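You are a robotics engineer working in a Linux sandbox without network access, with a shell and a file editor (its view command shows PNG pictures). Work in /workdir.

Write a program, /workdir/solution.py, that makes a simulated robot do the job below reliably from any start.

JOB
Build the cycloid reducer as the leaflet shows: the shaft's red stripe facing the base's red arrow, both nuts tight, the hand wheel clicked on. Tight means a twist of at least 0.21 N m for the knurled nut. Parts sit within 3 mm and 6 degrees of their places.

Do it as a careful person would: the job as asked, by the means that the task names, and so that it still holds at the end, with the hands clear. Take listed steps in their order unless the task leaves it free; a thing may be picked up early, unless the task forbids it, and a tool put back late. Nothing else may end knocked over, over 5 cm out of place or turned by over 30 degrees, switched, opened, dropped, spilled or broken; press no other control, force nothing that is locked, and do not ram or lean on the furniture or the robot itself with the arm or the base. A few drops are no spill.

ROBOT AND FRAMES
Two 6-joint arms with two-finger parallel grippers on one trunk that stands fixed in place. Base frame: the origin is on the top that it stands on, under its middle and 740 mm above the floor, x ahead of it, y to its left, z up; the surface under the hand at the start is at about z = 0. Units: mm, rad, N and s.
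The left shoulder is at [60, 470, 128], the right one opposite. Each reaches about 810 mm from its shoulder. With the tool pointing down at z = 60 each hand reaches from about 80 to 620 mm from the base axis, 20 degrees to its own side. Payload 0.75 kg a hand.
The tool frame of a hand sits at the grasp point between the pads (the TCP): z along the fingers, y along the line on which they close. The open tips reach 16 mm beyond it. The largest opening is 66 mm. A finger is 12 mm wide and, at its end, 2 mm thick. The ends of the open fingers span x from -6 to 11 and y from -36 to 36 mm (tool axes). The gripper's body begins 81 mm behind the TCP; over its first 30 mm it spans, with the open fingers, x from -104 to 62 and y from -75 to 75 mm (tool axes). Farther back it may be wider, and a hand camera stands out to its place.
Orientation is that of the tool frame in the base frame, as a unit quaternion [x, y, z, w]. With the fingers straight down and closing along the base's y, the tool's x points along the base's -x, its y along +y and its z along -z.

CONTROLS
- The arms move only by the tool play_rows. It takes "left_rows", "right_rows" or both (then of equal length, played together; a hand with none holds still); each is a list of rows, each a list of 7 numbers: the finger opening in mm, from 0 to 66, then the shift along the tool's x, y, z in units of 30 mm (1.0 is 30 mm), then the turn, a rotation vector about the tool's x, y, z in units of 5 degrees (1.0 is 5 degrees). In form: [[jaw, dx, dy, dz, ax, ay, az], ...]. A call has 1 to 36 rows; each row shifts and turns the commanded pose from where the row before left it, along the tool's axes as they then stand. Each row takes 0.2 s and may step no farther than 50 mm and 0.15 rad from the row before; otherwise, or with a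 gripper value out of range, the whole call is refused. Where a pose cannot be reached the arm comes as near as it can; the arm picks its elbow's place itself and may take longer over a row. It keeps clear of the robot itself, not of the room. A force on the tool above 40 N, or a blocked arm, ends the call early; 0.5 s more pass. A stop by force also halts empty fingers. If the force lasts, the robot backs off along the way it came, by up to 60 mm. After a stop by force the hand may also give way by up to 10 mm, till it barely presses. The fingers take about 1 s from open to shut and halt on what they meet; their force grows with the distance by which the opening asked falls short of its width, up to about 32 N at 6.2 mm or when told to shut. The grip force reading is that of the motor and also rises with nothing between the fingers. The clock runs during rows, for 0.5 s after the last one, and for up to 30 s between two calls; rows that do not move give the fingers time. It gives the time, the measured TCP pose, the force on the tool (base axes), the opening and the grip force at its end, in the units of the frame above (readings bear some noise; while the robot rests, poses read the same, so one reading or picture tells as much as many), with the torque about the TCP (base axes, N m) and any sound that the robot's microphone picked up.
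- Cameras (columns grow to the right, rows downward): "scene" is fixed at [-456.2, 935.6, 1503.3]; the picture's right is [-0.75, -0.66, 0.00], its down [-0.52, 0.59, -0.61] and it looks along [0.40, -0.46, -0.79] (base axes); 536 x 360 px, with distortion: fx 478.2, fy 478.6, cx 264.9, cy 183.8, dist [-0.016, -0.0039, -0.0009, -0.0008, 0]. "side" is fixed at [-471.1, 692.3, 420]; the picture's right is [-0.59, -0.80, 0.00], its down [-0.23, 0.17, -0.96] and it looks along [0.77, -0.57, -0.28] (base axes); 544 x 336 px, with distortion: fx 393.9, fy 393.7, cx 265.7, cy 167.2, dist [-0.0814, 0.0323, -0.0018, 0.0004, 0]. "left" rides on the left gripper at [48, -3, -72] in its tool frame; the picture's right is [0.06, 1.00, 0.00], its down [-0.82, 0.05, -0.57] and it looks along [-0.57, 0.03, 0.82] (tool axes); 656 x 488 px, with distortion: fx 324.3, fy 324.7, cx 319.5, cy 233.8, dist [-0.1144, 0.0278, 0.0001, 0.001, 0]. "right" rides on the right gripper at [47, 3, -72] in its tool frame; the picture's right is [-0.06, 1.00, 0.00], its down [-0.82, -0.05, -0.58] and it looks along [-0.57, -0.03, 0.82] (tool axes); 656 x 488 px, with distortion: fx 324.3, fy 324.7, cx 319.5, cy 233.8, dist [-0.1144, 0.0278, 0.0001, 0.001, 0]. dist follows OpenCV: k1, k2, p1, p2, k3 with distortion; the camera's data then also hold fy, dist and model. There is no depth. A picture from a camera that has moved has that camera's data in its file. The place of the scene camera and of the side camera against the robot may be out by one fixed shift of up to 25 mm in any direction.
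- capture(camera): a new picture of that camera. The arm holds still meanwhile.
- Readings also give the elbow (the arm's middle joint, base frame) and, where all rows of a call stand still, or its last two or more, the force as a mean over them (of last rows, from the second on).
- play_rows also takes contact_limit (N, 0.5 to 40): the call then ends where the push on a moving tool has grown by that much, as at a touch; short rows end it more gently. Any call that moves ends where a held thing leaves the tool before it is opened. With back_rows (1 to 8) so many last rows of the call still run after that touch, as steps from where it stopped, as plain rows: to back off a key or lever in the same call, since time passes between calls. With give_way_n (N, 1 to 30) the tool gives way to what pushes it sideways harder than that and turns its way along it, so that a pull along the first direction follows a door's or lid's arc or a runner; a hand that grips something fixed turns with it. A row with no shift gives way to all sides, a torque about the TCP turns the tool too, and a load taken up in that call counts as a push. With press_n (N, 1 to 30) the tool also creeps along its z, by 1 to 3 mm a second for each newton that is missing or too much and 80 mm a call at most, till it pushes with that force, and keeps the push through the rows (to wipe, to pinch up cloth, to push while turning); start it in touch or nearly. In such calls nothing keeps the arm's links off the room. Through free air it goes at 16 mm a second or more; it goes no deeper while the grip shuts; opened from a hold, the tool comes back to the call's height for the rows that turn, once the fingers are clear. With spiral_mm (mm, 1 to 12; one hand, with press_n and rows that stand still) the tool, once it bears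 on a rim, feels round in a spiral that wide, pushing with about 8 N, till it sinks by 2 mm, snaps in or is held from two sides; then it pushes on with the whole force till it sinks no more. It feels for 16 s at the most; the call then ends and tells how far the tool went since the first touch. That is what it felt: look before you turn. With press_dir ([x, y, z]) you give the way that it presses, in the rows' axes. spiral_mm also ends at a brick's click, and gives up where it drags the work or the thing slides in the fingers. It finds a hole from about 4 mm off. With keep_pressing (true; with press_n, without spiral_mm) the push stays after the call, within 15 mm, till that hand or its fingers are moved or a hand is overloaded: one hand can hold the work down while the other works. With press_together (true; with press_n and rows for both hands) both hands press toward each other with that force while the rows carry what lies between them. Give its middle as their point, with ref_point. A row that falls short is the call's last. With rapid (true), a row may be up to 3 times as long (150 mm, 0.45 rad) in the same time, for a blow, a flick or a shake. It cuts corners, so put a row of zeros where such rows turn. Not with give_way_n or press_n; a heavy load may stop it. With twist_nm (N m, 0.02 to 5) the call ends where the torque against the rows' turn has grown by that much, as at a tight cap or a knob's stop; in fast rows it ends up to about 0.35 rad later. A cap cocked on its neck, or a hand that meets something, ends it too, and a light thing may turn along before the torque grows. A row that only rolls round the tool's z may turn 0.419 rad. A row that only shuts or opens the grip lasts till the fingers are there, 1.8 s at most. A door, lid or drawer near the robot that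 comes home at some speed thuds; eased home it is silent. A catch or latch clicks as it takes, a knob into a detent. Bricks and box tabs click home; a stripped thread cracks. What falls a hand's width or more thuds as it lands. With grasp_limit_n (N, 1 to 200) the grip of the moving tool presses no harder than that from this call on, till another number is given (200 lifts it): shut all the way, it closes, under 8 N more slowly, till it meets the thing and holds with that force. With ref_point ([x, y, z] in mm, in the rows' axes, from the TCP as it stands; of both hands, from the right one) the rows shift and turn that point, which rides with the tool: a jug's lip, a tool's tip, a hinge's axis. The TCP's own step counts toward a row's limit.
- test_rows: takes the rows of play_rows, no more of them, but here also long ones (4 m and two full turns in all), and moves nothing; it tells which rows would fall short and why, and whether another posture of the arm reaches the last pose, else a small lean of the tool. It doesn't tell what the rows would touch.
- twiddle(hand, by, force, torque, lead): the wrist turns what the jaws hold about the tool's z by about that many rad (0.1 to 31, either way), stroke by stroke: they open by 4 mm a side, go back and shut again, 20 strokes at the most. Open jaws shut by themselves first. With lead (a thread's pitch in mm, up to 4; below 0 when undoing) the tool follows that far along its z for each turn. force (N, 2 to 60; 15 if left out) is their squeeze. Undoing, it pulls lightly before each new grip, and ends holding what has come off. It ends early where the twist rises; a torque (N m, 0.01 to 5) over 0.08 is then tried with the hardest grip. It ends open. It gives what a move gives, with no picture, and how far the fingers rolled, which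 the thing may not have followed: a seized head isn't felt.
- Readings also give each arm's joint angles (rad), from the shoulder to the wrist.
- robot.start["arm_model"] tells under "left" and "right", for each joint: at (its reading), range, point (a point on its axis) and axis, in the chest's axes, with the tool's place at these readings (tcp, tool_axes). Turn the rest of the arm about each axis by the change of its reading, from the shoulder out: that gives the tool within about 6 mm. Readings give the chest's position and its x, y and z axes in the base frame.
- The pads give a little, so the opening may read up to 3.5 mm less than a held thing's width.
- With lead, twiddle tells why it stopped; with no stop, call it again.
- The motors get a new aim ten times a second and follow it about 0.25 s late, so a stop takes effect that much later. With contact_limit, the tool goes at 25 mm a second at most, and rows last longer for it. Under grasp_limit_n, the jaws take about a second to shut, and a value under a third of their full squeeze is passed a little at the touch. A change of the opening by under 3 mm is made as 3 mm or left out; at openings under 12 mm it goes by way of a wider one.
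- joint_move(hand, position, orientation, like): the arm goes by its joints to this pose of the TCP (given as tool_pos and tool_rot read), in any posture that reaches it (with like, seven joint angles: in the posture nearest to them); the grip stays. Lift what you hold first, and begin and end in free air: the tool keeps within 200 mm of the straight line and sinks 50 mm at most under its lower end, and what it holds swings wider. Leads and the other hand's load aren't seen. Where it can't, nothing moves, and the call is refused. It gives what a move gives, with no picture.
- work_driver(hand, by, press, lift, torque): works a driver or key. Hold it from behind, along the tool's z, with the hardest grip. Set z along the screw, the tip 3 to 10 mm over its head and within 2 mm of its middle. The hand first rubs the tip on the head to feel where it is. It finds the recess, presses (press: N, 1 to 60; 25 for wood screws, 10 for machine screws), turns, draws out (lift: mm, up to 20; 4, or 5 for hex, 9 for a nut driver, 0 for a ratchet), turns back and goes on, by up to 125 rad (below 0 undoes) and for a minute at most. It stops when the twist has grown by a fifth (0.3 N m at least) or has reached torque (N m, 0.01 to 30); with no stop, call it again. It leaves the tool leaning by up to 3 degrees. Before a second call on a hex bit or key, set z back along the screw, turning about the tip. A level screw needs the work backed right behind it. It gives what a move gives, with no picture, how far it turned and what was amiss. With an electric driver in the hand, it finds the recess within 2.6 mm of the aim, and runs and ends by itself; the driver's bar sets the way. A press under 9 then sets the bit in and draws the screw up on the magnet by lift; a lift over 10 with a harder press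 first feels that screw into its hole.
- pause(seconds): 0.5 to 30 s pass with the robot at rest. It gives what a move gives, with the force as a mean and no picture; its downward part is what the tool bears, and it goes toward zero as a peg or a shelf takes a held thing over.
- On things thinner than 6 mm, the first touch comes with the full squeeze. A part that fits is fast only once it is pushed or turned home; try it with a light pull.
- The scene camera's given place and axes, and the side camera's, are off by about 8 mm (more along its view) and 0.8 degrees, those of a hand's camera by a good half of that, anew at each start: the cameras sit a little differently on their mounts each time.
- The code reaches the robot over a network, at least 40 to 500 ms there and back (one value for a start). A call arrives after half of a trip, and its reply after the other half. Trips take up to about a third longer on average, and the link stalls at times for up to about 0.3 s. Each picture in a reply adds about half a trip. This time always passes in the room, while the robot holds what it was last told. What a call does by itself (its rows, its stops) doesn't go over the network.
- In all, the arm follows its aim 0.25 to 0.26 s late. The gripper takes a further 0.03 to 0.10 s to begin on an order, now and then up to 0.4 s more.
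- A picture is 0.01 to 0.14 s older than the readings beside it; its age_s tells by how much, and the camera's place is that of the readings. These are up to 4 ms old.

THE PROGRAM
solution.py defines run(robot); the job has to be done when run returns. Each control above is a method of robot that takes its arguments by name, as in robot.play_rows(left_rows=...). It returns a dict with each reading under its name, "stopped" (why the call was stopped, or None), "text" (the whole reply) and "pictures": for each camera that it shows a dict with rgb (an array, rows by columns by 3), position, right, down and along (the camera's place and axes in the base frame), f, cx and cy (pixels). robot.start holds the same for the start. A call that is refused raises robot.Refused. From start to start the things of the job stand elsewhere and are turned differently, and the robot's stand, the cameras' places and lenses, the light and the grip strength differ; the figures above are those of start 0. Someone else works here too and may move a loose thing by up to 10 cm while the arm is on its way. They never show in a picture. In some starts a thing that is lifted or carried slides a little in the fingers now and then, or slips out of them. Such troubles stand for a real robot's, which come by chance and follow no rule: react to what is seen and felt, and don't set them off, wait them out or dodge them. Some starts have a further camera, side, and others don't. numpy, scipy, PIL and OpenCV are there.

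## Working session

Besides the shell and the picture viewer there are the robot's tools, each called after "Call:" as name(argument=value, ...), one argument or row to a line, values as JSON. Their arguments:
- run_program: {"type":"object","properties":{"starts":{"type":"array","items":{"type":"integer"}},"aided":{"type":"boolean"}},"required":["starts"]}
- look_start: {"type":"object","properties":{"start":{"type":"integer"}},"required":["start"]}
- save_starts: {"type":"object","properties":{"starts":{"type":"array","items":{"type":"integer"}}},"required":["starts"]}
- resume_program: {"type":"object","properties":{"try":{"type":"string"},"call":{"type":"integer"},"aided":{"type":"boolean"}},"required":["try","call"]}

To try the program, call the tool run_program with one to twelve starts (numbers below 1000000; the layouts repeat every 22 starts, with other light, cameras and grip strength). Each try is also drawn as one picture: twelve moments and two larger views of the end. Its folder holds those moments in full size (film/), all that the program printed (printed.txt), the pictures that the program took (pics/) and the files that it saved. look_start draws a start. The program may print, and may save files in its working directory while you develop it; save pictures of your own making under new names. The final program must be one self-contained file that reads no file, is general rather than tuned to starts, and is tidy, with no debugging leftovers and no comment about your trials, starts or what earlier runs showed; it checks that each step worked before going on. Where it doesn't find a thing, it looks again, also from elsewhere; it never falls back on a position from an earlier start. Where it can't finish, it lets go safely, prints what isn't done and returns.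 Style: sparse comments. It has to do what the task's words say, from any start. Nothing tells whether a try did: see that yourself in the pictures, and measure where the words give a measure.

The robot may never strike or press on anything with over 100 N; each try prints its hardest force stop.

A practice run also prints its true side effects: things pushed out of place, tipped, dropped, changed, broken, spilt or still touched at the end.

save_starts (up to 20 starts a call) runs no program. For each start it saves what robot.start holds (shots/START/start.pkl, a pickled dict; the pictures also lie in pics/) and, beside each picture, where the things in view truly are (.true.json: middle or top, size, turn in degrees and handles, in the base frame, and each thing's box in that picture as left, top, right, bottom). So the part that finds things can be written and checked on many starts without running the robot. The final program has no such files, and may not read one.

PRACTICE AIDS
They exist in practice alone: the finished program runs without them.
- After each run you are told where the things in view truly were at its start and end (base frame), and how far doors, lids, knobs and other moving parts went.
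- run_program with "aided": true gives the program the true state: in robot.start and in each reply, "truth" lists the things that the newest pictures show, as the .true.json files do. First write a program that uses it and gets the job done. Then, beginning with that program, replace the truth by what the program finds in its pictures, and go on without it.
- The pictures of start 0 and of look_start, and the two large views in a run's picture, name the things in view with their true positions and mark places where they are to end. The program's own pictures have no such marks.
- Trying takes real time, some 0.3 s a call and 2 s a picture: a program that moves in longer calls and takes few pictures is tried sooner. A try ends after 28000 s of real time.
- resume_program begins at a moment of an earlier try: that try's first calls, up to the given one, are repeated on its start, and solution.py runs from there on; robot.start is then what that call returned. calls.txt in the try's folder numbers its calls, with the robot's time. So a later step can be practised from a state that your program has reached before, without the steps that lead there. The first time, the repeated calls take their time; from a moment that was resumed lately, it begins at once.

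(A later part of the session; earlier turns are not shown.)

```bash
cd /workdir; ls; ls src dev tmp runs; wc -l src/*.py dev/*.py; cat solution.py; cat src/00_geom.py src/10_vision.py
```

```text
dev
pics
runs
shots
solution.py
src
start0
tmp
dev:
__pycache__
basem.py
core.py
kin1.py
lib0.py
mont.py
vis0.py

runs:
003_start8
004_start8
005_start8
006_start8
007_start12
007_start19
007_start2
008_start12
008_start19
009_start22
009_start23
009_start25
009_start26
009_start27
009_start31
009_start32
009_start36
009_start39
009_start42
010_start19

src:
00_geom.py
10_vision.py
20_parts.py
30_arm.py
40_find.py
41_spot.py
50_plan.py
60_job.py

tmp:
a.py
b.py
basefits.pkl
basefits2.pkl
c.py
cal9.pkl
cover.py
d.py
e.py
f.py
g.py
h.py
i.py
m.png
m2.png
mounts.pkl
sets.pkl
   98 src/00_geom.py
  241 src/10_vision.py
   83 src/20_parts.py
  182 src/30_arm.py
  100 src/40_find.py
  110 src/41_spot.py
  180 src/50_plan.py
  224 src/60_job.py
   44 dev/basem.py
   61 dev/core.py
   25 dev/kin1.py
   96 dev/lib0.py
   10 dev/mont.py
  119 dev/vis0.py
 1573 total
import sys; sys.path.insert(0,'/workdir/dev')
from core import *
def run(robot):
    robot=REC[0]=Rec(robot)
    try:
        job=Job(robot); job.survey(); job.steps=seats()
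        for p in job.loose: note(p.kind.name,p.at,p.merit)
        dump_job(job)
        for step in job.steps[:3]:
            for i in range(3):
                free=[s for s in step if s not in job.built]
                if free: job.step(free); dump_job(job)
    finally: robot.save()
"""Builds the cycloid reducer with two arms, guided by the hand cameras. Units: mm, N; angles as named."""
import itertools
import math

import cv2
import numpy as np
from scipy import ndimage
from scipy.optimize import least_squares, linear_sum_assignment
from scipy.spatial.transform import Rotation

norm = np.linalg.norm


class Trouble(Exception):
    """A step did not work."""


# ---------------------------------------------------------------- geometry

def rx(a):
    c, s = math.cos(a), math.sin(a)
    return np.array([[1, 0, 0], [0, c, -s], [0, s, c]])


def ry(a):
    c, s = math.cos(a), math.sin(a)
    return np.array([[c, 0, s], [0, 1, 0], [-s, 0, c]])


def rz(a):
    c, s = math.cos(a), math.sin(a)
    return np.array([[c, -s, 0], [s, c, 0], [0, 0, 1]])


def rotation(vector):
    return cv2.Rodrigues(np.asarray(vector, float))[0]


def rotvec(R):
    return Rotation.from_matrix(R).as_rotvec()


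def frame(p=(0, 0, 0), R=np.eye(3)):
    T = np.eye(4)
    T[:3, :3], T[:3, 3] = R, p
    return T


def inv(T):
    return frame(-T[:3, :3].T @ T[:3, 3], T[:3, :3].T)


def apply(T, X):
    return np.asarray(X, float) @ T[:3, :3].T + T[:3, 3]


def twist(x):
    """The pose for a shift in mm and a rotation vector in degrees."""
    return frame(x[:3], rotation(np.radians(x[3:6])))


def untwist(T):
    return np.r_[T[:3, 3], np.degrees(rotvec(T[:3, :3]))]


def shifted(T, x=0.0, y=0.0, z=0.0):
    return frame((x, y, z)) @ T


def heading(T):
    return math.atan2(T[1, 0], T[0, 0])


def lean(T):
    """Degrees between a pose's z axis and the vertical."""
    return math.degrees(math.acos(np.clip(T[2, 2], -1, 1)))


def wrap(a, period=2 * math.pi):
    return (a + period / 2) % period - period / 2


def polar(r, a):
    return np.array([r * math.cos(a), r * math.sin(a)])


def downward(yaw, tilt=0.0):
    """Tool axes with the fingers down, tipped by `tilt` toward `yaw`; the camera is on the far side from `yaw`."""
    return rz(yaw) @ ry(math.pi - tilt)


def between(A, B, step=30.0, turn=0.11):
    """Poses along the straight way from A (left out) to B."""
    spin = rotvec(A[:3, :3].T @ B[:3, :3])
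    way = B[:3, 3] - A[:3, 3]
    n = int(max(norm(way) / step, norm(spin) / turn)) + 1
    return [frame(A[:3, 3] + way * i / n, A[:3, :3] @ rotation(spin * i / n)) for i in range(1, n + 1)]


# ---------------------------------------------------------------- edge models
# An edge row holds a point, its tangent, a point on the inner side, and +1/-1 if that side is the brighter/darker one.
# A solid row is an upright cylinder: x, y, radius, bottom, top.

NO_EDGES = np.zeros((0, 10))


def ring(r, z, at=(0, 0), n=24, bright=0):
    a = (np.arange(n) + 0.5) * 2 * np.pi / n
    fixed = np.tile([at[0], at[1], z, bright], (n, 1))
    return np.c_[at[0] + r * np.cos(a), at[1] + r * np.sin(a), np.full(n, z), -np.sin(a), np.cos(a), 0 * a, fixed]


def line(a, b, inside, n=10, bright=0):
    a, b = np.array(a, float), np.array(b, float)
    t = (np.arange(n) + 0.5) / n
    return np.c_[a + t[:, None] * (b - a), np.tile(np.r_[(b - a) / norm(b - a), inside, bright], (n, 1))]


def outline(corners, z, n):
    P = np.c_[corners, np.full(len(corners), z)]
    return np.vstack([line(a, b, P.mean(0), n) for a, b in zip(P, np.roll(P, -1, axis=0))])


def flanks(solid, eye):
    x, y, r, z0, z1 = solid
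    far = math.hypot(eye[0] - x, eye[1] - y)
    if far < 1.5 * r:
        return NO_EDGES
    toward, half = math.atan2(eye[1] - y, eye[0] - x), math.acos(r / far)
    sides = [polar(r, toward + s * half) + (x, y) for s in (-1, 1)]
    n = int(np.clip((z1 - z0) / 3, 1, 10))
    return np.vstack([line((*p, z0), (*p, z1), (x, y, (z0 + z1) / 2), n) for p in sides])


def unhidden(X, eye, solids):
    """Which points have a free line of sight to the eye."""
    D = eye - X
    rise = np.where(abs(D[:, 2:]) < 1e-6, 1e-6, D[:, 2:])
    ta, tb = (solids[:, 3] + 0.05 - X[:, 2:]) / rise, (solids[:, 4] - 0.05 - X[:, 2:]) / rise
    t0, t1 = np.clip(np.minimum(ta, tb), 0, 1), np.clip(np.maximum(ta, tb), 0, 1)
    rel = solids[None, :, :2] - X[:, None, :2]
    t = np.clip((rel * D[:, None, :2]).sum(2) / np.maximum((D[:, :2] ** 2).sum(1), 1e-9)[:, None], t0, t1)
    miss = norm(rel - t[:, :, None] * D[:, None, :2], axis=2)
    return ~((t1 > t0) & (miss < solids[:, 2] - 0.3)).any(1)


class Shape:
    """A body of upright cylinders. `turned` ones show rims and flanks, `plain` ones only hide what is behind."""

    def __init__(self, turned=(), marks=(), plain=()):
        self.turned = np.array(turned, float).reshape(-1, 5)
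        self.plain = np.array(plain, float).reshape(-1, 5)
        self.solids = np.vstack([self.turned, self.plain])
        self.marks = np.vstack([NO_EDGES, *marks])
        rims = [ring(r, z, (x, y), int(16 + 1.2 * r)) for x, y, r, z0, z1 in self.turned for z in (z0, z1)]
        self.fixed = np.vstack([self.marks, *rims])

    def edges(self, eye):
        E = np.vstack([self.fixed, *(flanks(solid, eye) for solid in self.turned)])
        return E[unhidden(E[:, :3], eye, self.solids)]

    def plus(self, other, T):
        """This shape with another one standing upright at T."""
        def moved(solids):
            foot = apply(T, solids[:, [0, 1, 3]])
            return np.c_[foot[:, :2], solids[:, 2], foot[:, 2], solids[:, 4] + T[2, 3]]
        E = other.marks
        marks = np.c_[apply(T, E[:, :3]), E[:, 3:6] @ T[:3, :3].T, apply(T, E[:, 6:9]), E[:, 9]]
        return type(self)(np.vstack([self.turned, moved(other.turned)]), [self.marks, marks],
                          np.vstack([self.plain, moved(other.plain)]))


class Fingers:
    """The outline of both fingers in the tool frame."""
    CORNERS = np.array([(12.81, 10.97, -5), (7.77, 0.19, 19.92), (8.33, -0.06, 15.96), (-1.2, -0.1, 15.99),
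                        (-19.02, 4.87, -32.97)])

    def __init__(self, gap):
        self.sides = [(self.CORNERS + (0, gap / 2, 0)) * (1, s, 1) for s in (-1, 1)]

    def edges(self, eye):
        lines = []
        for back, front, a, b, inner in self.sides:
            inside = (a + back + inner) / 3
            lines += [line(0.95 * front + 0.05 * back, back, inside, 30, -1),
                      line(0.85 * a + 0.15 * b, 0.9 * b + 0.1 * a, inside, 10, -1),
                      line(0.97 * b + 0.03 * inner, inner, inside, 30, -1)]
        return np.vstack(lines)


# ---------------------------------------------------------------- pictures

class Lens:
    def __init__(self, picture):
        self.f = np.array([picture["f"], picture.get("fy", picture["f"])])
        self.c = np.array([picture["cx"], picture["cy"]])
        self.dist = np.array(picture.get("dist", np.zeros(5)), float)
        h, w = picture["rgb"].shape[:2]
        K = np.array([[self.f[0], 0, self.c[0]], [0, self.f[1], self.c[1]], [0, 0, 1]])
        pixels = np.dstack(np.meshgrid(np.arange(w), np.arange(h))).reshape(-1, 1, 2).astype(np.float32)
        flat = cv2.undistortPointsIter(pixels, K, self.dist, None, None, (cv2.TERM_CRITERIA_COUNT, 12, 0))
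        self.rays = np.dstack([flat.reshape(h, w, 2), np.ones((h, w), np.float32)])

    def project(self, X):
        z = np.maximum(X[:, 2], 1)
        x, y = X[:, 0] / z, X[:, 1] / z
        k1, k2, p1, p2, k3 = self.dist
        r2 = np.minimum(x * x + y * y, 2.5)
        g = 1 + r2 * (k1 + r2 * (k2 + r2 * k3))
        return np.c_[x * g + 2 * p1 * x * y + p2 * (r2 + 2 * x * x),
                     y * g + p1 * (r2 + 2 * y * y) + 2 * p2 * x * y] * self.f + self.c


def camera_pose(picture):
    u, _, v = np.linalg.svd(np.array([picture["right"], picture["down"], picture["along"]]).T)
    return frame(picture["position"], u @ v)


class Fit:
    """A shape's pose as found in a picture; `score` is the share of its edges that are there."""

    def __init__(self, pose, x, score=0.0, count=0, information=None):
        self.pose, self.x, self.score, self.count, self.information = pose, x, score, count, information


class View:
    """A hand camera's picture. `tool` and `camera` are the best guesses of where they truly were."""

    def __init__(self, arm, picture):
        self.arm, self.lens, self.rgb, self.gap = arm, arm.lens, picture["rgb"], arm.gap
        self.q = arm.ik(camera_pose(picture) @ inv(arm.listed_mount))
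        self.soft = cv2.GaussianBlur(np.sqrt(self.rgb.astype(np.float32) + 4), (0, 0), 0.7)
        self.hidden = np.zeros(self.rgb.shape[:2], np.uint8)
        self.tints = None

    @property
    def tool(self):
        return self.arm.true_pose(self.q)

    @property
    def camera(self):
        return self.tool @ self.arm.mount

    def pixels(self, X):
        return self.lens.project(apply(inv(self.camera), X))

    def hide_fingers(self):
        for corners in Fingers(self.gap).sides:
            back, front, a, b, inner = apply(inv(self.arm.mount), corners)
            covered = True
            for p, q in ((back, front), (a, b), (b, inner)):
                normal = np.cross(p, q)
                normal *= np.sign(normal @ (back + a + inner)) / norm(normal)
                covered = covered & (self.lens.rays @ normal.astype(np.float32) > -0.011)
            self.hidden[covered] = 1
        return self

    def silhouette(self, solids, T):
        mask = np.zeros_like(self.hidden)
        for x, y, r, z0, z1 in solids:
            X = apply(inv(self.camera) @ T, np.vstack([ring(r, z, (x, y))[:, :3] for z in (z0, z1)]))
            if X[:, 2].min() > 5:
                hull = cv2.convexHull(np.round(np.clip(self.lens.project(X), -2000, 2000) * 8).astype(np.int32))
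                cv2.fillConvexPoly(mask, hull, 1, shift=3)
        return mask

    def hide(self, solids, T):
        self.hidden |= cv2.dilate(self.silhouette(solids, T), np.ones((7, 7), np.uint8))

    def shows(self, uv, margin=3):
        h, w = self.hidden.shape
        i = np.clip(np.round(uv), 0, (w - 1, h - 1)).astype(int)
        inside = (uv > margin).all(1) & (uv < (w - 1 - margin, h - 1 - margin)).all(1)
        return inside & (self.hidden[i[:, 1], i[:, 0]] == 0)

    def match(self, E, T, reach):
        """For each model edge in sight: the picture's edge near it, the normal and a weight."""
        X = apply(T, E[:, :3])
        uv = self.lens.project(X)
        ok = self.shows(uv) & (X[:, 2] > 20)
        E, uv = E[ok], uv[ok]
        if len(E) < 8:
            return None
        along = self.lens.project(apply(T, E[:, :3] + 0.2 * E[:, 3:6])) - uv
        along /= np.maximum(norm(along, axis=1), 1e-9)[:, None]
        out = np.c_[along[:, 1], -along[:, 0]]
        out *= np.where(((uv - self.lens.project(apply(T, E[:, 6:9]))) * out).sum(1) < 0, -1, 1)[:, None]
        steps = np.arange(-reach - 1.5, reach + 1.51, 0.5)
        profile = 0
        for k in (-1, 0, 1):
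            P = (uv[:, None] + steps[None, :, None] * out[:, None] + k * along[:, None]).astype(np.float32)
            profile = profile + cv2.remap(self.soft, P, None, cv2.INTER_LINEAR, borderMode=cv2.BORDER_REPLICATE) / 3
        slope, steps = profile[:, 2:] - profile[:, :-2], steps[1:-1]
        light = slope.mean(2)
        colour = norm(slope - light[..., None], axis=2)
        m = np.where(E[:, 9:] == 0, np.sqrt(light ** 2 + 2 * colour ** 2), np.maximum(-light * E[:, 9:], 0))
        peak = (m[:, 1:-1] >= m[:, :-2]) & (m[:, 1:-1] > m[:, 2:])
        merit = np.where(peak, m[:, 1:-1], 0) * np.exp(-0.5 * (steps[1:-1] / (0.7 * reach)) ** 2)
        i, j = np.arange(len(E)), merit.argmax(1) + 1
        a, b, c = m[i, j - 1], m[i, j], m[i, j + 1]
        weight = np.where(merit.max(1) > 0, np.clip((b - 0.08) / 0.3, 0, 1), 0)
        offset = np.where(weight > 0, steps[j] + 0.25 * (a - c) / np.minimum(a - 2 * b + c, -1e-6), 0)
        return E[:, :3], uv + offset[:, None] * out, out, weight

    def fit(self, shape, guess, spread, reaches=(6, 4, 3, 2, 2), start=None):
        """Lays a shape's edges on the picture's. `spread` is how far the guess may be off along and about its axes."""
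        spread = np.array(spread, float)
        free = np.flatnonzero(spread)
        prior = 1 / spread[free] ** 2
        x = np.zeros(6) if start is None else np.array(start, float)
        seen_from = inv(self.camera) @ guess
        for reach in reaches:
            T = seen_from @ twist(x)
            found = self.match(shape.edges(inv(T)[:3, 3]), T, reach)
            if found is None:
                return Fit(guess, x)
            X, uv, out, weight = found
            tries = [x, *(x + 0.01 * np.eye(6)[free])]
            r, *others = [((self.lens.project(apply(seen_from @ twist(y), X)) - uv) * out).sum(1) for y in tries]
            J = (np.array(others) - r).T / 0.01
            step = np.zeros(len(free))
            for i in range(6):
                W = weight / (1 + ((r + J @ step) / max(0.6, 0.5 * reach * 0.8 ** i)) ** 2) ** 2
                step = -np.linalg.solve((J.T * W) @ J + np.diag(prior), (J.T * W) @ r + prior * x[free])
            x[free] += step
        good = (weight > 0.3) & (abs(r + J @ step) < 0.8)
        return Fit(guess @ twist(x), x, good.mean(), len(good), (J.T * W) @ J)

    def search(self, shape, guess, spread, starts, enough, reaches=(10, 7, 4, 3, 2, 2)):
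        """The best fit from several starting points."""
        best = Fit(guess, np.zeros(6))
        for start in starts:
            fit = self.fit(shape, guess, spread, reaches, start)
            if fit.score * min(1, fit.count / 40) > best.score * min(1, best.count / 40):
                best = fit
            if best.score > enough:
                break
        return best
```

```bash
cd /workdir; cat src/20_parts.py src/30_arm.py
```

```text
# ---------------------------------------------------------------- the kit
# The base's frame: the origin lies on the table under the bearing seat, x runs along the studs, the arrow is at -y.

PINS = [polar(50, k * math.pi / 4) for k in range(8)]
STUDS = [np.array([-80.0, 0]), np.array([80.0, 0])]
PLATE = [(99.7, 66), (-99.7, 66), (-99.7, -77.8), (99.7, -77.8)]
THROW = 3.0


class BaseShape(Shape):
    def edges(self, eye):
        sides = []
        for a, b in zip(PLATE, PLATE[1:] + PLATE[:1]):
            faces_eye = (b[0] - a[0]) * (eye[1] - a[1]) < (b[1] - a[1]) * (eye[0] - a[0])
            z = 3.7 if faces_eye else 12
            sides.append(line((*a, z), (*b, z), (0, 0, z), 30))
        E = np.vstack(sides)
        return np.vstack([super().edges(eye), E[unhidden(E[:, :3], eye, self.solids)]])


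def bare_base():
    marks = [ring(21, 17.2, n=48, bright=1), ring(15.25, 17.2, n=40, bright=-1)]
    marks += [line((0, -57, 12), (x, -70, 12), (0, -66, 12), 8) for x in (-7.1, 7.1)]
    marks += [ring(3.35, 86.5, at, 14) for at in STUDS]
    plain = [(*at, 4, 12, 86.5) for at in STUDS]
    for at in PINS:
        marks += [ring(4, 46.6, at, 14, 1), ring(6.15, 30.4, at, 16, 1)]
        plain += [(*at, 4, 30.4, 46.6), (*at, 6.15, 12, 30.4)]
    return BaseShape(marks=marks, plain=plain)


def lobes(z, n=112):
    """The disc's cycloid outline, with a valley toward +x."""
    t = (np.arange(n) + 0.5) * 2 * np.pi / n
    path = 50 * np.exp(1j * t) - THROW * np.exp(8j * t)
    along = 50j * np.exp(1j * t) - 8j * THROW * np.exp(8j * t)
    along /= abs(along)
    path += 7.6j * along
    return np.c_[path.real, path.imag, np.full(n, z), along.real, along.imag, 0 * t, np.tile((0, 0, z, 0), (n, 1))]


class Kind:
    """A sort of part, upright with its foot at z = 0.

    `share` of its picture has its colour, around the height `middle`; it waits at the height `level`. The fingers
    close on `width` with their tips at the height `grip`. `symmetry` counts its equal turns, 0 for a round one.
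    """

    def __init__(self, name, shape, colour, share, middle, height, radius, width=0, grip=0, count=1, symmetry=0, level=0):
        self.name, self.shape, self.colour, self.share, self.middle = name, shape, colour, share, middle
        self.height, self.radius, self.width, self.grip = height, radius, width, grip
        self.count, self.symmetry, self.level = count, symmetry, level


BEARING = Kind("bearing", Shape([(0, 0, 15, 1, 17)], [ring(6.15, 17), ring(8.8, 18), ring(12.6, 18, n=32)]),
               "blue", 0.15, middle=18, height=18, radius=15, width=30, grip=9)
SHAFT = Kind("shaft", Shape([(0, 0, 6, 41, 87)], [ring(19, 19.3, n=48), ring(9.8, 40.5, (0, -THROW))],
                            [(0, 0, 6, 0, 17), (0, 0, 19, 17, 19.3), (0, -THROW, 9.8, 19.3, 40.5)]),
             "steel", 0.4, middle=23, height=88, radius=19, width=12, grip=62, symmetry=1)
ROLLER = Kind("roller", Shape([(0, 0, 7, 1, 17)], [ring(4.25, 17, n=16)]),
              "yellow", 0.5, middle=11, height=18, radius=7, width=14, grip=5, count=8)
BUSH = Kind("bush", Shape([(0, 0, 14, 0.5, 23.5)], [ring(10.4, 22.7, n=28)]),
            "white", 0.2, middle=23, height=24, radius=14, width=28, grip=11)
DISC = Kind("disc", Shape([(0, 0, 18, 10, 23.3)], [lobes(0.5), lobes(9.7), ring(14.2, 23.3, n=32)], [(0, 0, 40.5, 0.5, 9.7)]),
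            "red", 0.7, middle=7, height=24, radius=46, width=36, grip=13, symmetry=7)
TUBE = Kind("tube", Shape([(0, 0, 9, 0.7, 47.3)], [ring(4.35, 47.3, n=16)]),
            "blue", 0.7, middle=27, height=48, radius=9, width=18, grip=33, count=2)
BAR = Kind("bar", Shape(marks=[outline([(94, 18), (-94, 18), (-94, -18), (94, -18)], 10, 24), ring(9.5, 10, n=32),
                               *(ring(4.5, 10, at, 20) for at in STUDS)],
                        plain=[(x, 0, 18, 0, 10) for x in range(-76, 77, 19)]),
           "grey", 0.7, middle=5, height=10, radius=96, width=36, grip=2.5, symmetry=2, level=12)
GUIDE = Kind("guide", Shape([(0, 0, 9.1, 0.7, 10), (0, 0, 14, 10.3, 21.3)], [ring(6.3, 21.3, n=20)]),
             "yellow", 0.6, middle=16, height=22, radius=14, width=28, grip=12.5)
NUT = Kind("nut", Shape([(0, 0, 13, 0.7, 10.5)], [ring(3.75, 10.5, n=16)]),
           "black", 0.5, middle=6, height=11, radius=13, width=26, grip=3, count=2)
WHEEL = Kind("wheel", Shape([(0, 0, 9, 0.5, 14), (0, 0, 17, 14, 25)], [ring(14, 28, n=32)]),
             "green", 0.6, middle=21, height=28, radius=17, width=34, grip=17)
STAND = Kind("stand", Shape(marks=[outline([(32, 21), (-32, 21), (-32, -21), (32, -21)], 22, 14), ring(7, 22)],
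                            plain=[(x, y, 12, 0, 22) for x in (-21, 0, 21) for y in (-10, 10)]),
             "white", 0.6, middle=20, height=22, radius=38, symmetry=2)
KINDS = (BEARING, SHAFT, ROLLER, BUSH, DISC, TUBE, BAR, GUIDE, NUT, WHEEL, STAND)


# ---------------------------------------------------------------- arms

OPEN = 66.0
JOINT_RANGE = np.array([(-2.9, 2.9), (-1.5, 1.38), (0.3, 2.84), (-2.9, 2.9), (0.3, 2.14), (-2.98, 2.98)])


class Arm:
    """One arm. Poses given to it are true ones: it allows for its reading errors and for the joints' friction."""

    def __init__(self, robot, name):
        self.robot, self.name, self.side = robot, name, 1 if name == "left" else -1
        model = robot.start["arm_model"][name]
        points = np.array(model["point"])
        self.shoulder = points[1] + robot.start["chest position"]
        self.links = norm(np.diff([points[1], points[3], points[5], model["tcp"]], axis=0), axis=1)
        self.errors = np.zeros(10)
        self.drag = np.zeros((2, 6))
        self.read(robot.start)
        self.aim, self.lost, self.jaw = self.q.copy(), True, min(OPEN, self.gap)
        picture = robot.start["pictures"][name]
        self.lens = Lens(picture)
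        self.listed_mount = self.mount = inv(self.fk(self.q)) @ camera_pose(picture)
        self.mount_fits = []
        self.check_mount(View(self, picture))

    def fk(self, q):
        upper = rz(q[0]) @ ry(q[1])
        fore = upper @ ry(q[2])
        hand = fore @ rz(q[3]) @ ry(q[4]) @ rz(q[5])
        return frame(self.shoulder + self.links @ [upper[:, 2], fore[:, 2], hand[:, 2]], hand)

    def ik(self, T):
        upper, fore, hand = self.links
        w = T[:3, 3] - hand * T[:3, 2] - self.shoulder
        elbow = math.acos(np.clip((w @ w - upper ** 2 - fore ** 2) / (2 * upper * fore), -1, 1))
        waist = math.atan2(w[1], w[0])
        shoulder = (math.atan2(math.hypot(w[0], w[1]), w[2])
                    - math.atan2(fore * math.sin(elbow), upper + fore * math.cos(elbow)))
        R = (rz(waist) @ ry(shoulder + elbow)).T @ T[:3, :3]
        return np.array([waist, shoulder, elbow, math.atan2(R[1, 2], R[0, 2]), math.acos(np.clip(R[2, 2], -1, 1)),
                         math.atan2(R[2, 1], -R[2, 0])])

    @staticmethod
    def load(q):
        """Roughly the weight that bears on each joint."""
        pitch = q[1] + q[2]
        hand = ry(pitch) @ rz(q[3]) @ ry(q[4])
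        elbow = math.sin(pitch) + 0.25 * hand[0, 2]
        return np.array([0, elbow + 1.4 * math.sin(q[1]), elbow, -math.sin(pitch) * hand[1, 2], -hand[2, 0], 0])

    def bend(self, q, errors=None):
        errors = self.errors if errors is None else errors
        return errors[:6] + np.r_[0, errors[6:], 0] * self.load(q)

    def true_pose(self, q, errors=None):
        return self.fk(q + self.bend(q, errors))

    def joints(self, T):
        q = self.ik(T)
        return q - self.bend(q - self.bend(q))

    def slack(self, T):
        """Radians by which the joints keep inside their ranges at this pose."""
        q = self.joints(T)
        return min((q - JOINT_RANGE[:, 0]).min(), (JOINT_RANGE[:, 1] - q).min())

    def read(self, reply):
        self.reply = reply
        turn = Rotation.from_quat(reply[self.name + "_tool_rot"]).as_matrix()
        self.q = self.ik(frame(reply[self.name + "_tool_pos"], turn))
        self.gap = reply[self.name + "_finger_gap"]
        return reply

    @property
    def pose(self):
        return self.true_pose(self.q)

    def look(self):
        return View(self, self.robot.capture(camera=self.name)["pictures"][self.name])

    def eased(self, T):
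        """The pose, tipped outward about the TCP as far as the arm needs to reach it."""
        out = T[:2, 3] - self.shoulder[:2]
        tip = rotation(np.array([out[1], -out[0], 0]) / norm(out) * 0.02)
        for _ in range(45):
            q = self.joints(T)
            if q[2] > JOINT_RANGE[2, 0] and q[4] < JOINT_RANGE[4, 1]:
                break
            T = frame(T[:3, 3], tip @ T[:3, :3])
        return T

    def arc(self, A, B):
        """Poses from A to B on a swing about the waist, the wrist rolling the way that its range allows."""
        def spun(T, waist, roll):
            return frame(self.shoulder, rz(waist)) @ frame(-self.shoulder) @ T @ frame(R=rz(roll))
        a, b = self.ik(A)[[0, 5]], self.ik(B)[[0, 5]]
        A0, B0 = spun(A, *-a), spun(B, *-b)
        spin = rotvec(A0[:3, :3].T @ B0[:3, :3])
        radius = max(norm(T[:2, 3] - self.shoulder[:2]) for T in (A, B))
        length = math.hypot(norm(B0[:3, 3] - A0[:3, 3]), radius * (b[0] - a[0]))
        n = int(max(length / 38, (norm(spin) + abs(b[0] - a[0] - b[1] + a[1])) / 0.125, abs(b[1] - a[1]) / 0.2)) + 1
        poses = []
        for t in np.r_[(np.arange(n) + 0.4) / n, 1 - 0.15 / n, 1]:
            T = frame(A0[:3, 3] + t * (B0[:3, 3] - A0[:3, 3]), A0[:3, :3] @ rotation(t * spin))
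            poses.append(self.eased(spun(T, *(a + t * (b - a)))))
        return poses

    def lag(self, q):
        """How far each joint trails its aim when it rises (first row) and when it falls."""
        weight = self.load(q)[1]
        middle = np.array([0, 2 + 11 * weight, 6, 0, 0, 0])
        half = np.array([3, 7 + 6.4 * abs(weight), 8.5, 2.5, 4, 3])
        return np.array([middle - half, middle + half]) / 1000 + self.drag

    def play(self, aims, jaws=None, **options):
        rows, T = [], self.fk(self.aim)
        for aim, jaw in zip(aims, jaws or [self.jaw] * len(aims)):
            for step in between(T, self.fk(aim), 49, 0.145):
                d = untwist(inv(T) @ step)
                rows.append([float(v) for v in (jaw, *d[:3] / 30, *d[3:] / 5)])
                T = step
            self.aim, self.jaw = aim, jaw
        for i in range(0, len(rows), 36):
            reply = self.read(self.robot.play_rows(**{self.name + "_rows": rows[i:i + 36]}, **options))
            if reply["stopped"] or "out of reach" in reply["text"]:
                self.aim, self.lost = self.q - self.lag(self.q).mean(0), True
                return False
        return True

    def resync(self):
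        """In free air: makes the commanded pose known again."""
        self.aim = self.q - self.lag(self.q).mean(0)
        T = self.fk(self.aim)
        self.read(self.robot.joint_move(hand=self.name, position=T[:3, 3].tolist(),
                                        orientation=Rotation.from_matrix(T[:3, :3]).as_quat().tolist()))
        self.lost = False

    def lead(self, goals):
        """Aims that pull the joints through these angles against their friction."""
        aims, at, trail = [], self.q, self.q - self.aim
        for q in goals:
            lag = self.lag(q)
            trail = np.where(q > at + 0.0008, lag[0], np.where(q < at - 0.0008, lag[1], np.clip(trail, *lag)))
            at = np.where(abs(q - at) > 0.0008, q, at)
            aims.append(at - trail)
        return aims

    def follow(self, poses, jaw=None, **options):
        """Moves through the poses and comes to rest; False if the move was cut short."""
        self.jaw = self.jaw if jaw is None else jaw
        goals = [self.joints(T) for T in poses]
        aims = self.lead(goals)
        return self.play(aims + [aims[-1]] * 2 + [goals[-1] - self.lag(goals[-1]).mean(0)], **options)

    def settle(self, goal, point=(0, 0, 16), within=0.35, height=1.0, tries=6):
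        """Corrects by the readings till a point of the tool is where `goal` puts it."""
        q = self.joints(goal)
        for _ in range(tries):
            miss = apply(self.pose, point) - apply(goal, point)
            if norm(miss[:2]) < within and abs(miss[2]) < height and norm(untwist(inv(goal) @ self.pose)[3:]) < 0.8:
                break
            before, error = self.q, q - self.q
            if not self.follow([goal]):
                return False
            pulled = abs(error) > 0.0008
            self.drag[(error < 0).astype(int), np.arange(6)] += pulled * np.clip(0.6 * (self.q - q), -0.004, 0.004)
        return True

    def grip(self, jaw, **options):
        return self.play([self.aim], [jaw], **options)

    def check_mount(self, view):
        """Refines where the camera sits by the fingers' outline."""
        shifts = sorted(itertools.product((-4, 0, 4), (-4, 0, 4), (-8, 0, 8)), key=norm)
        spread = (5, 3, 5, 0.3, 0.3, 0.3)
        starts = [(*s, 0, 0, 0) for s in (shifts[:1] if self.mount_fits else shifts)]
        fit = view.search(Fingers(view.gap), view.tool, spread, starts, 0.9, (14, 10, 6, 4, 3, 2))
        if fit.score > 0.8:
            self.mount_fits.append(untwist(inv(self.listed_mount) @ inv(fit.pose) @ view.camera))
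            self.mount = self.listed_mount @ twist(np.median(self.mount_fits, axis=0))
```

```bash
cd /workdir; cat src/40_find.py src/41_spot.py
```

```text
# ---------------------------------------------------------------- finding things

ON_TABLE = (6, 6, 0, 0, 0, 0)


def tints(view):
    """Per pixel, against the table's own colour: log green/red, log blue/green and log brightness."""
    if view.tints is None:
        r, g, b = np.moveaxis(2 * np.log(view.soft), 2, 0)
        tint = np.dstack([g - r, b - g, g])
        some = tint[::4, ::4][view.hidden[::4, ::4] == 0]
        teal = some[(some[:, 0] > 0.22) & (abs(some[:, 1]) < 0.3)]
        view.tints = tint - np.median(teal if len(teal) > 200 else some, axis=0)
    return view.tints


def foreign(view):
    """From -1 on the bare table to 1 on anything else."""
    tint = tints(view)
    return np.clip((np.hypot(tint[..., 0], tint[..., 1]) - 0.25) / 0.1, -1, 1).astype(np.float32)


def plan_view(view, values, z, step=4):
    """A picture's values laid out on the level z, 0 where it shows nothing; and the places of the cells."""
    eye = view.camera[:3, 3]
    offsets = np.arange(-500, 501, step)
    grid = np.dstack([*np.meshgrid(eye[0] + offsets, eye[1] + offsets), np.full((len(offsets),) * 2, z)])
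    X = apply(inv(view.camera), grid.reshape(-1, 3))
    uv = view.lens.project(X)
    shown = (view.shows(uv) & (X[:, 2] > 0.5 * norm(X[:, :2], axis=1))).reshape(grid.shape[:2])
    laid = cv2.remap(values, uv.reshape(*shown.shape, 2).astype(np.float32), None, cv2.INTER_LINEAR)
    return laid * shown, grid


def find_rectangle(view, length, width, z):
    """Where something of this size stands out best from the table around it: pose and merit up to 2."""
    laid, grid = plan_view(view, foreign(view), z)
    x, y = np.meshgrid(*[np.arange(-160, 161, 4)] * 2)
    best = (0, None)
    for yaw in np.radians(np.arange(0, 180, 5)):
        out = np.maximum(abs(x * math.cos(yaw) + y * math.sin(yaw)) - length / 2,
                         abs(y * math.cos(yaw) - x * math.sin(yaw)) - width / 2)
        inside, band = out < -2, (out > 6) & (out < 26)
        kernel = (inside / inside.sum() - band / band.sum()).astype(np.float32)
        merit = cv2.filter2D(laid, -1, kernel, borderType=cv2.BORDER_CONSTANT)
        i = np.unravel_index(merit.argmax(), merit.shape)
        if merit[i] > best[0]:
            best = (merit[i], frame((*grid[i][:2], 0), rz(yaw)))
    return best[1], best[0]


def nearby(step):
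    return [(x * step, y * step, 0, 0, 0, 0) for x, y in sorted(itertools.product((0, -1, 1), repeat=2), key=norm)]


def find_base(view, shape):
    """The base's fit in a picture, from no knowledge of its place; None if it isn't there."""
    middle, merit = find_rectangle(view, 200, 144, 10)
    if merit < 0.9:
        return None
    fits = []
    for turn in (0, math.pi):
        guess = middle @ frame(R=rz(turn)) @ frame((0, 6, 0))
        rough = view.search(shape, guess, (10, 10, 10, 2, 2, 4), nearby(6), 0.75)
        fits.append(view.fit(shape, rough.pose, (10, 10, 20, 5, 5, 4), (4, 3, 2, 2)))
    fit = max(fits, key=lambda f: f.score)
    return fit if fit.score > 0.6 and fit.count > 200 else None


class Sighting:
    """The base as one picture shows it, in the camera's frame."""

    def __init__(self, view, fit):
        self.arm, self.q, self.seen = view.arm, view.q, inv(view.camera) @ fit.pose
        doubt = np.linalg.inv(fit.information + 1e-4 * np.eye(6)) + np.diag([0.3, 0.3, 0.3, 0.1, 0.1, 0.1]) ** 2
        self.weight = np.linalg.cholesky(np.linalg.inv(doubt)).T

    def base(self, errors=None):
        return self.arm.true_pose(self.q, errors) @ self.arm.mount @ self.seen


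def calibrate(arms, sightings):
    """Fits the arms' reading errors so that all sightings agree on one level base; returns its pose."""
    spread = np.radians([0.5, 0.6, 0.6, 2, 2.5, 2.5, 0.2, 0.2, 0.6, 0.6])
    first = sightings[0].base()

    def unpack(x):
        return ({arm: x[3 + 10 * i:13 + 10 * i] * spread for i, arm in enumerate(arms)},
                frame((first[0, 3] + x[0], first[1, 3] + x[1], 0), rz(heading(first) + x[2] / 50)))

    def misses(x):
        errors, base = unpack(x)
        return np.concatenate([x[3:], *(s.weight @ untwist(inv(base) @ s.base(errors[s.arm])) for s in sightings)])

    errors, base = unpack(least_squares(misses, np.zeros(3 + 10 * len(arms)), loss="soft_l1", f_scale=2).x)
    for arm in arms:
        arm.errors = errors[arm]
    return base


def colour_masks(view):
    u, v, light = np.moveaxis(tints(view), 2, 0)
    red = (u < -0.9) & (v > -0.3)
    grey = (u < -0.24) & (abs(v) < 0.22) & ~red
    masks = dict(red=red, yellow=(v < -0.25) & (u < -0.05), green=(v < -0.25) & (u >= -0.05), blue=(v > 0.2) & ~red,
                 grey=grey, black=grey & (light < -0.45), white=grey & (light > 0.1))
    masks.update(steel=grey | red, table=np.hypot(u, v) < 0.25)
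    return {name: mask & (view.hidden == 0) for name, mask in masks.items()}


def on_level(view, uv, z):
    ray = view.camera[:3, :3] @ view.lens.rays[int(round(uv[1])), int(round(uv[0]))]
    return view.camera[:3, 3] + ray * (z - view.camera[2, 3]) / min(ray[2], -1e-3)


class Spot:
    """A part of some kind as seen in one picture."""

    def __init__(self, kind, pose, merit, view):
        self.kind, self.pose, self.merit, self.view = kind, pose, merit, view


def table_around(view, masks, kind, pose, gap):
    """The share of bare table on a band round a part."""
    def grown(by):
        return view.silhouette(kind.shape.solids + (0, 0, by, 0, 0), pose) > 0
    band = grown(gap + 6) & ~grown(gap) & (view.hidden == 0)
    return masks["table"][band].mean() if band.any() else 0


def judge(view, masks, kind, fit, blob):
    """From 0 to 1: how well edges, colour and extent speak for this part at this pose."""
    body = view.silhouette(kind.shape.solids, fit.pose) > 0
    shown = body & (view.hidden == 0)
    if shown.sum() < 0.6 * body.sum() or not shown.any():
        return 0
    if kind.colour != "blue" and masks["blue"][shown].mean() > 0.12:
        return 0
    if kind is SHAFT and masks["red"][shown].sum() < 3:
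        return 0
    within = cv2.dilate(body.astype(np.uint8), np.ones((5, 5), np.uint8))[blob].mean()
    return fit.score * min(1, masks[kind.colour][shown].mean() / kind.share) * min(1, within / 0.9)


def spot_parts(view, kinds, near=None, within=130):
    """The upright parts of these kinds that a picture shows on the table."""
    masks, spots = colour_masks(view), []
    for colour in {kind.colour for kind in kinds}:
        mask = cv2.morphologyEx(masks[colour].astype(np.uint8), cv2.MORPH_CLOSE, np.ones((3, 3), np.uint8))
        count, labels, stats, middles = cv2.connectedComponentsWithStats(mask)
        for i, kind in itertools.product(range(1, count), kinds):
            if kind.colour != colour or stats[i, cv2.CC_STAT_AREA] < 25:
                continue
            at = on_level(view, middles[i], kind.level + kind.middle)
            way = at - view.camera[:3, 3]
            if norm(way) > 560 or norm(way[:2]) > -1.4 * way[2] or (near is not None and norm(at[:2] - near) > within):
                continue
            guess = frame((at[0], at[1], kind.level))
            if not 0.4 * kind.share < stats[i, cv2.CC_STAT_AREA] / (view.silhouette(kind.shape.solids, guess).sum() + 1) < 1.7:
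                continue
            if table_around(view, masks, kind, guess, 10) < 0.3:
                continue
            fit = fit_upright(view, kind, guess)
            merit = judge(view, masks, kind, fit, labels == i)
            merit *= min(1, table_around(view, masks, kind, fit.pose, 8 if kind is BAR else 3) / 0.6)
            if merit > 0.3:
                spots.append(Spot(kind, fit.pose, merit, view))
    return spots


def fit_upright(view, kind, guess):
    reach = float(np.clip(1500 / norm(guess[:3, 3] - view.camera[:3, 3]), 4, 10))
    if kind.symmetry:
        turns = np.arange(0, 360 / kind.symmetry, {DISC: 10.3, SHAFT: 60}.get(kind, 10))
        fits = [view.fit(kind.shape, guess @ frame(R=rz(math.radians(a))), (6, 6, 0, 0, 0, 10), (reach, 4, 3, 2)) for a in turns]
        guess = max(fits, key=lambda f: f.score).pose
    spread = (6, 6, 1, 0, 0, 10 if kind.symmetry else 0)
    return view.search(kind.shape, guess, spread, nearby(min(4, kind.radius / 3)), 0.8, (reach, 4, 3, 2, 2))


def find_leaflet(views):
    """Upright cylinders that hold the leaning leaflet: found by the white strip whose foot borders on the table."""
    xs, ys = np.arange(400, 720, 5), np.arange(-600, 600, 5)
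    grid = np.dstack([*np.meshgrid(xs, ys), np.zeros((len(ys), len(xs)))]).reshape(-1, 3)
    white, table = np.zeros((2, len(grid)), bool)
    for view in views:
        uv = view.pixels(grid)
        shown = view.shows(uv) & (apply(inv(view.camera), grid)[:, 2] > 100)
        col, row = np.round(uv[shown]).astype(int).T
        white[shown] |= colour_masks(view)["white"][row, col]
        table[shown] |= foreign(view)[row, col] < -0.9
    shape = (len(ys), len(xs))
    labels, count = ndimage.label(ndimage.binary_opening(
        ndimage.binary_closing(white.reshape(shape), iterations=3) & ~table.reshape(shape), iterations=2))
    if count == 0:
        return np.zeros((0, 5))
    sheet = labels == np.bincount(labels.ravel())[1:].argmax() + 1
    y, x = ys[sheet.any(1)], xs[sheet.argmax(1)][sheet.any(1)]
    pairs = [(i, j) for i in range(0, len(y), 3) for j in range(i + 8, len(y), 3)]
    slopes = [(i, (x[j] - x[i]) / (y[j] - y[i])) for i, j in pairs]
    straight = [(abs(x - x[i] - s * (y - y[i])) < 9) for i, s in slopes if abs(s) < 0.8]
    if not straight:
        return np.zeros((0, 5))
    foot = max(straight, key=np.sum)
    slope, offset = np.polyfit(y[foot], x[foot], 1)
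    back = np.array([1, -slope]) / math.hypot(1, slope)
    return np.array([(*((offset + slope * t, t) + back * d), 20, 0, 1.45 * (d - 5))
                     for t in np.arange(y[foot].min() + 5, y[foot].max() + 10, 20) for d in range(20, 190, 20)])
```

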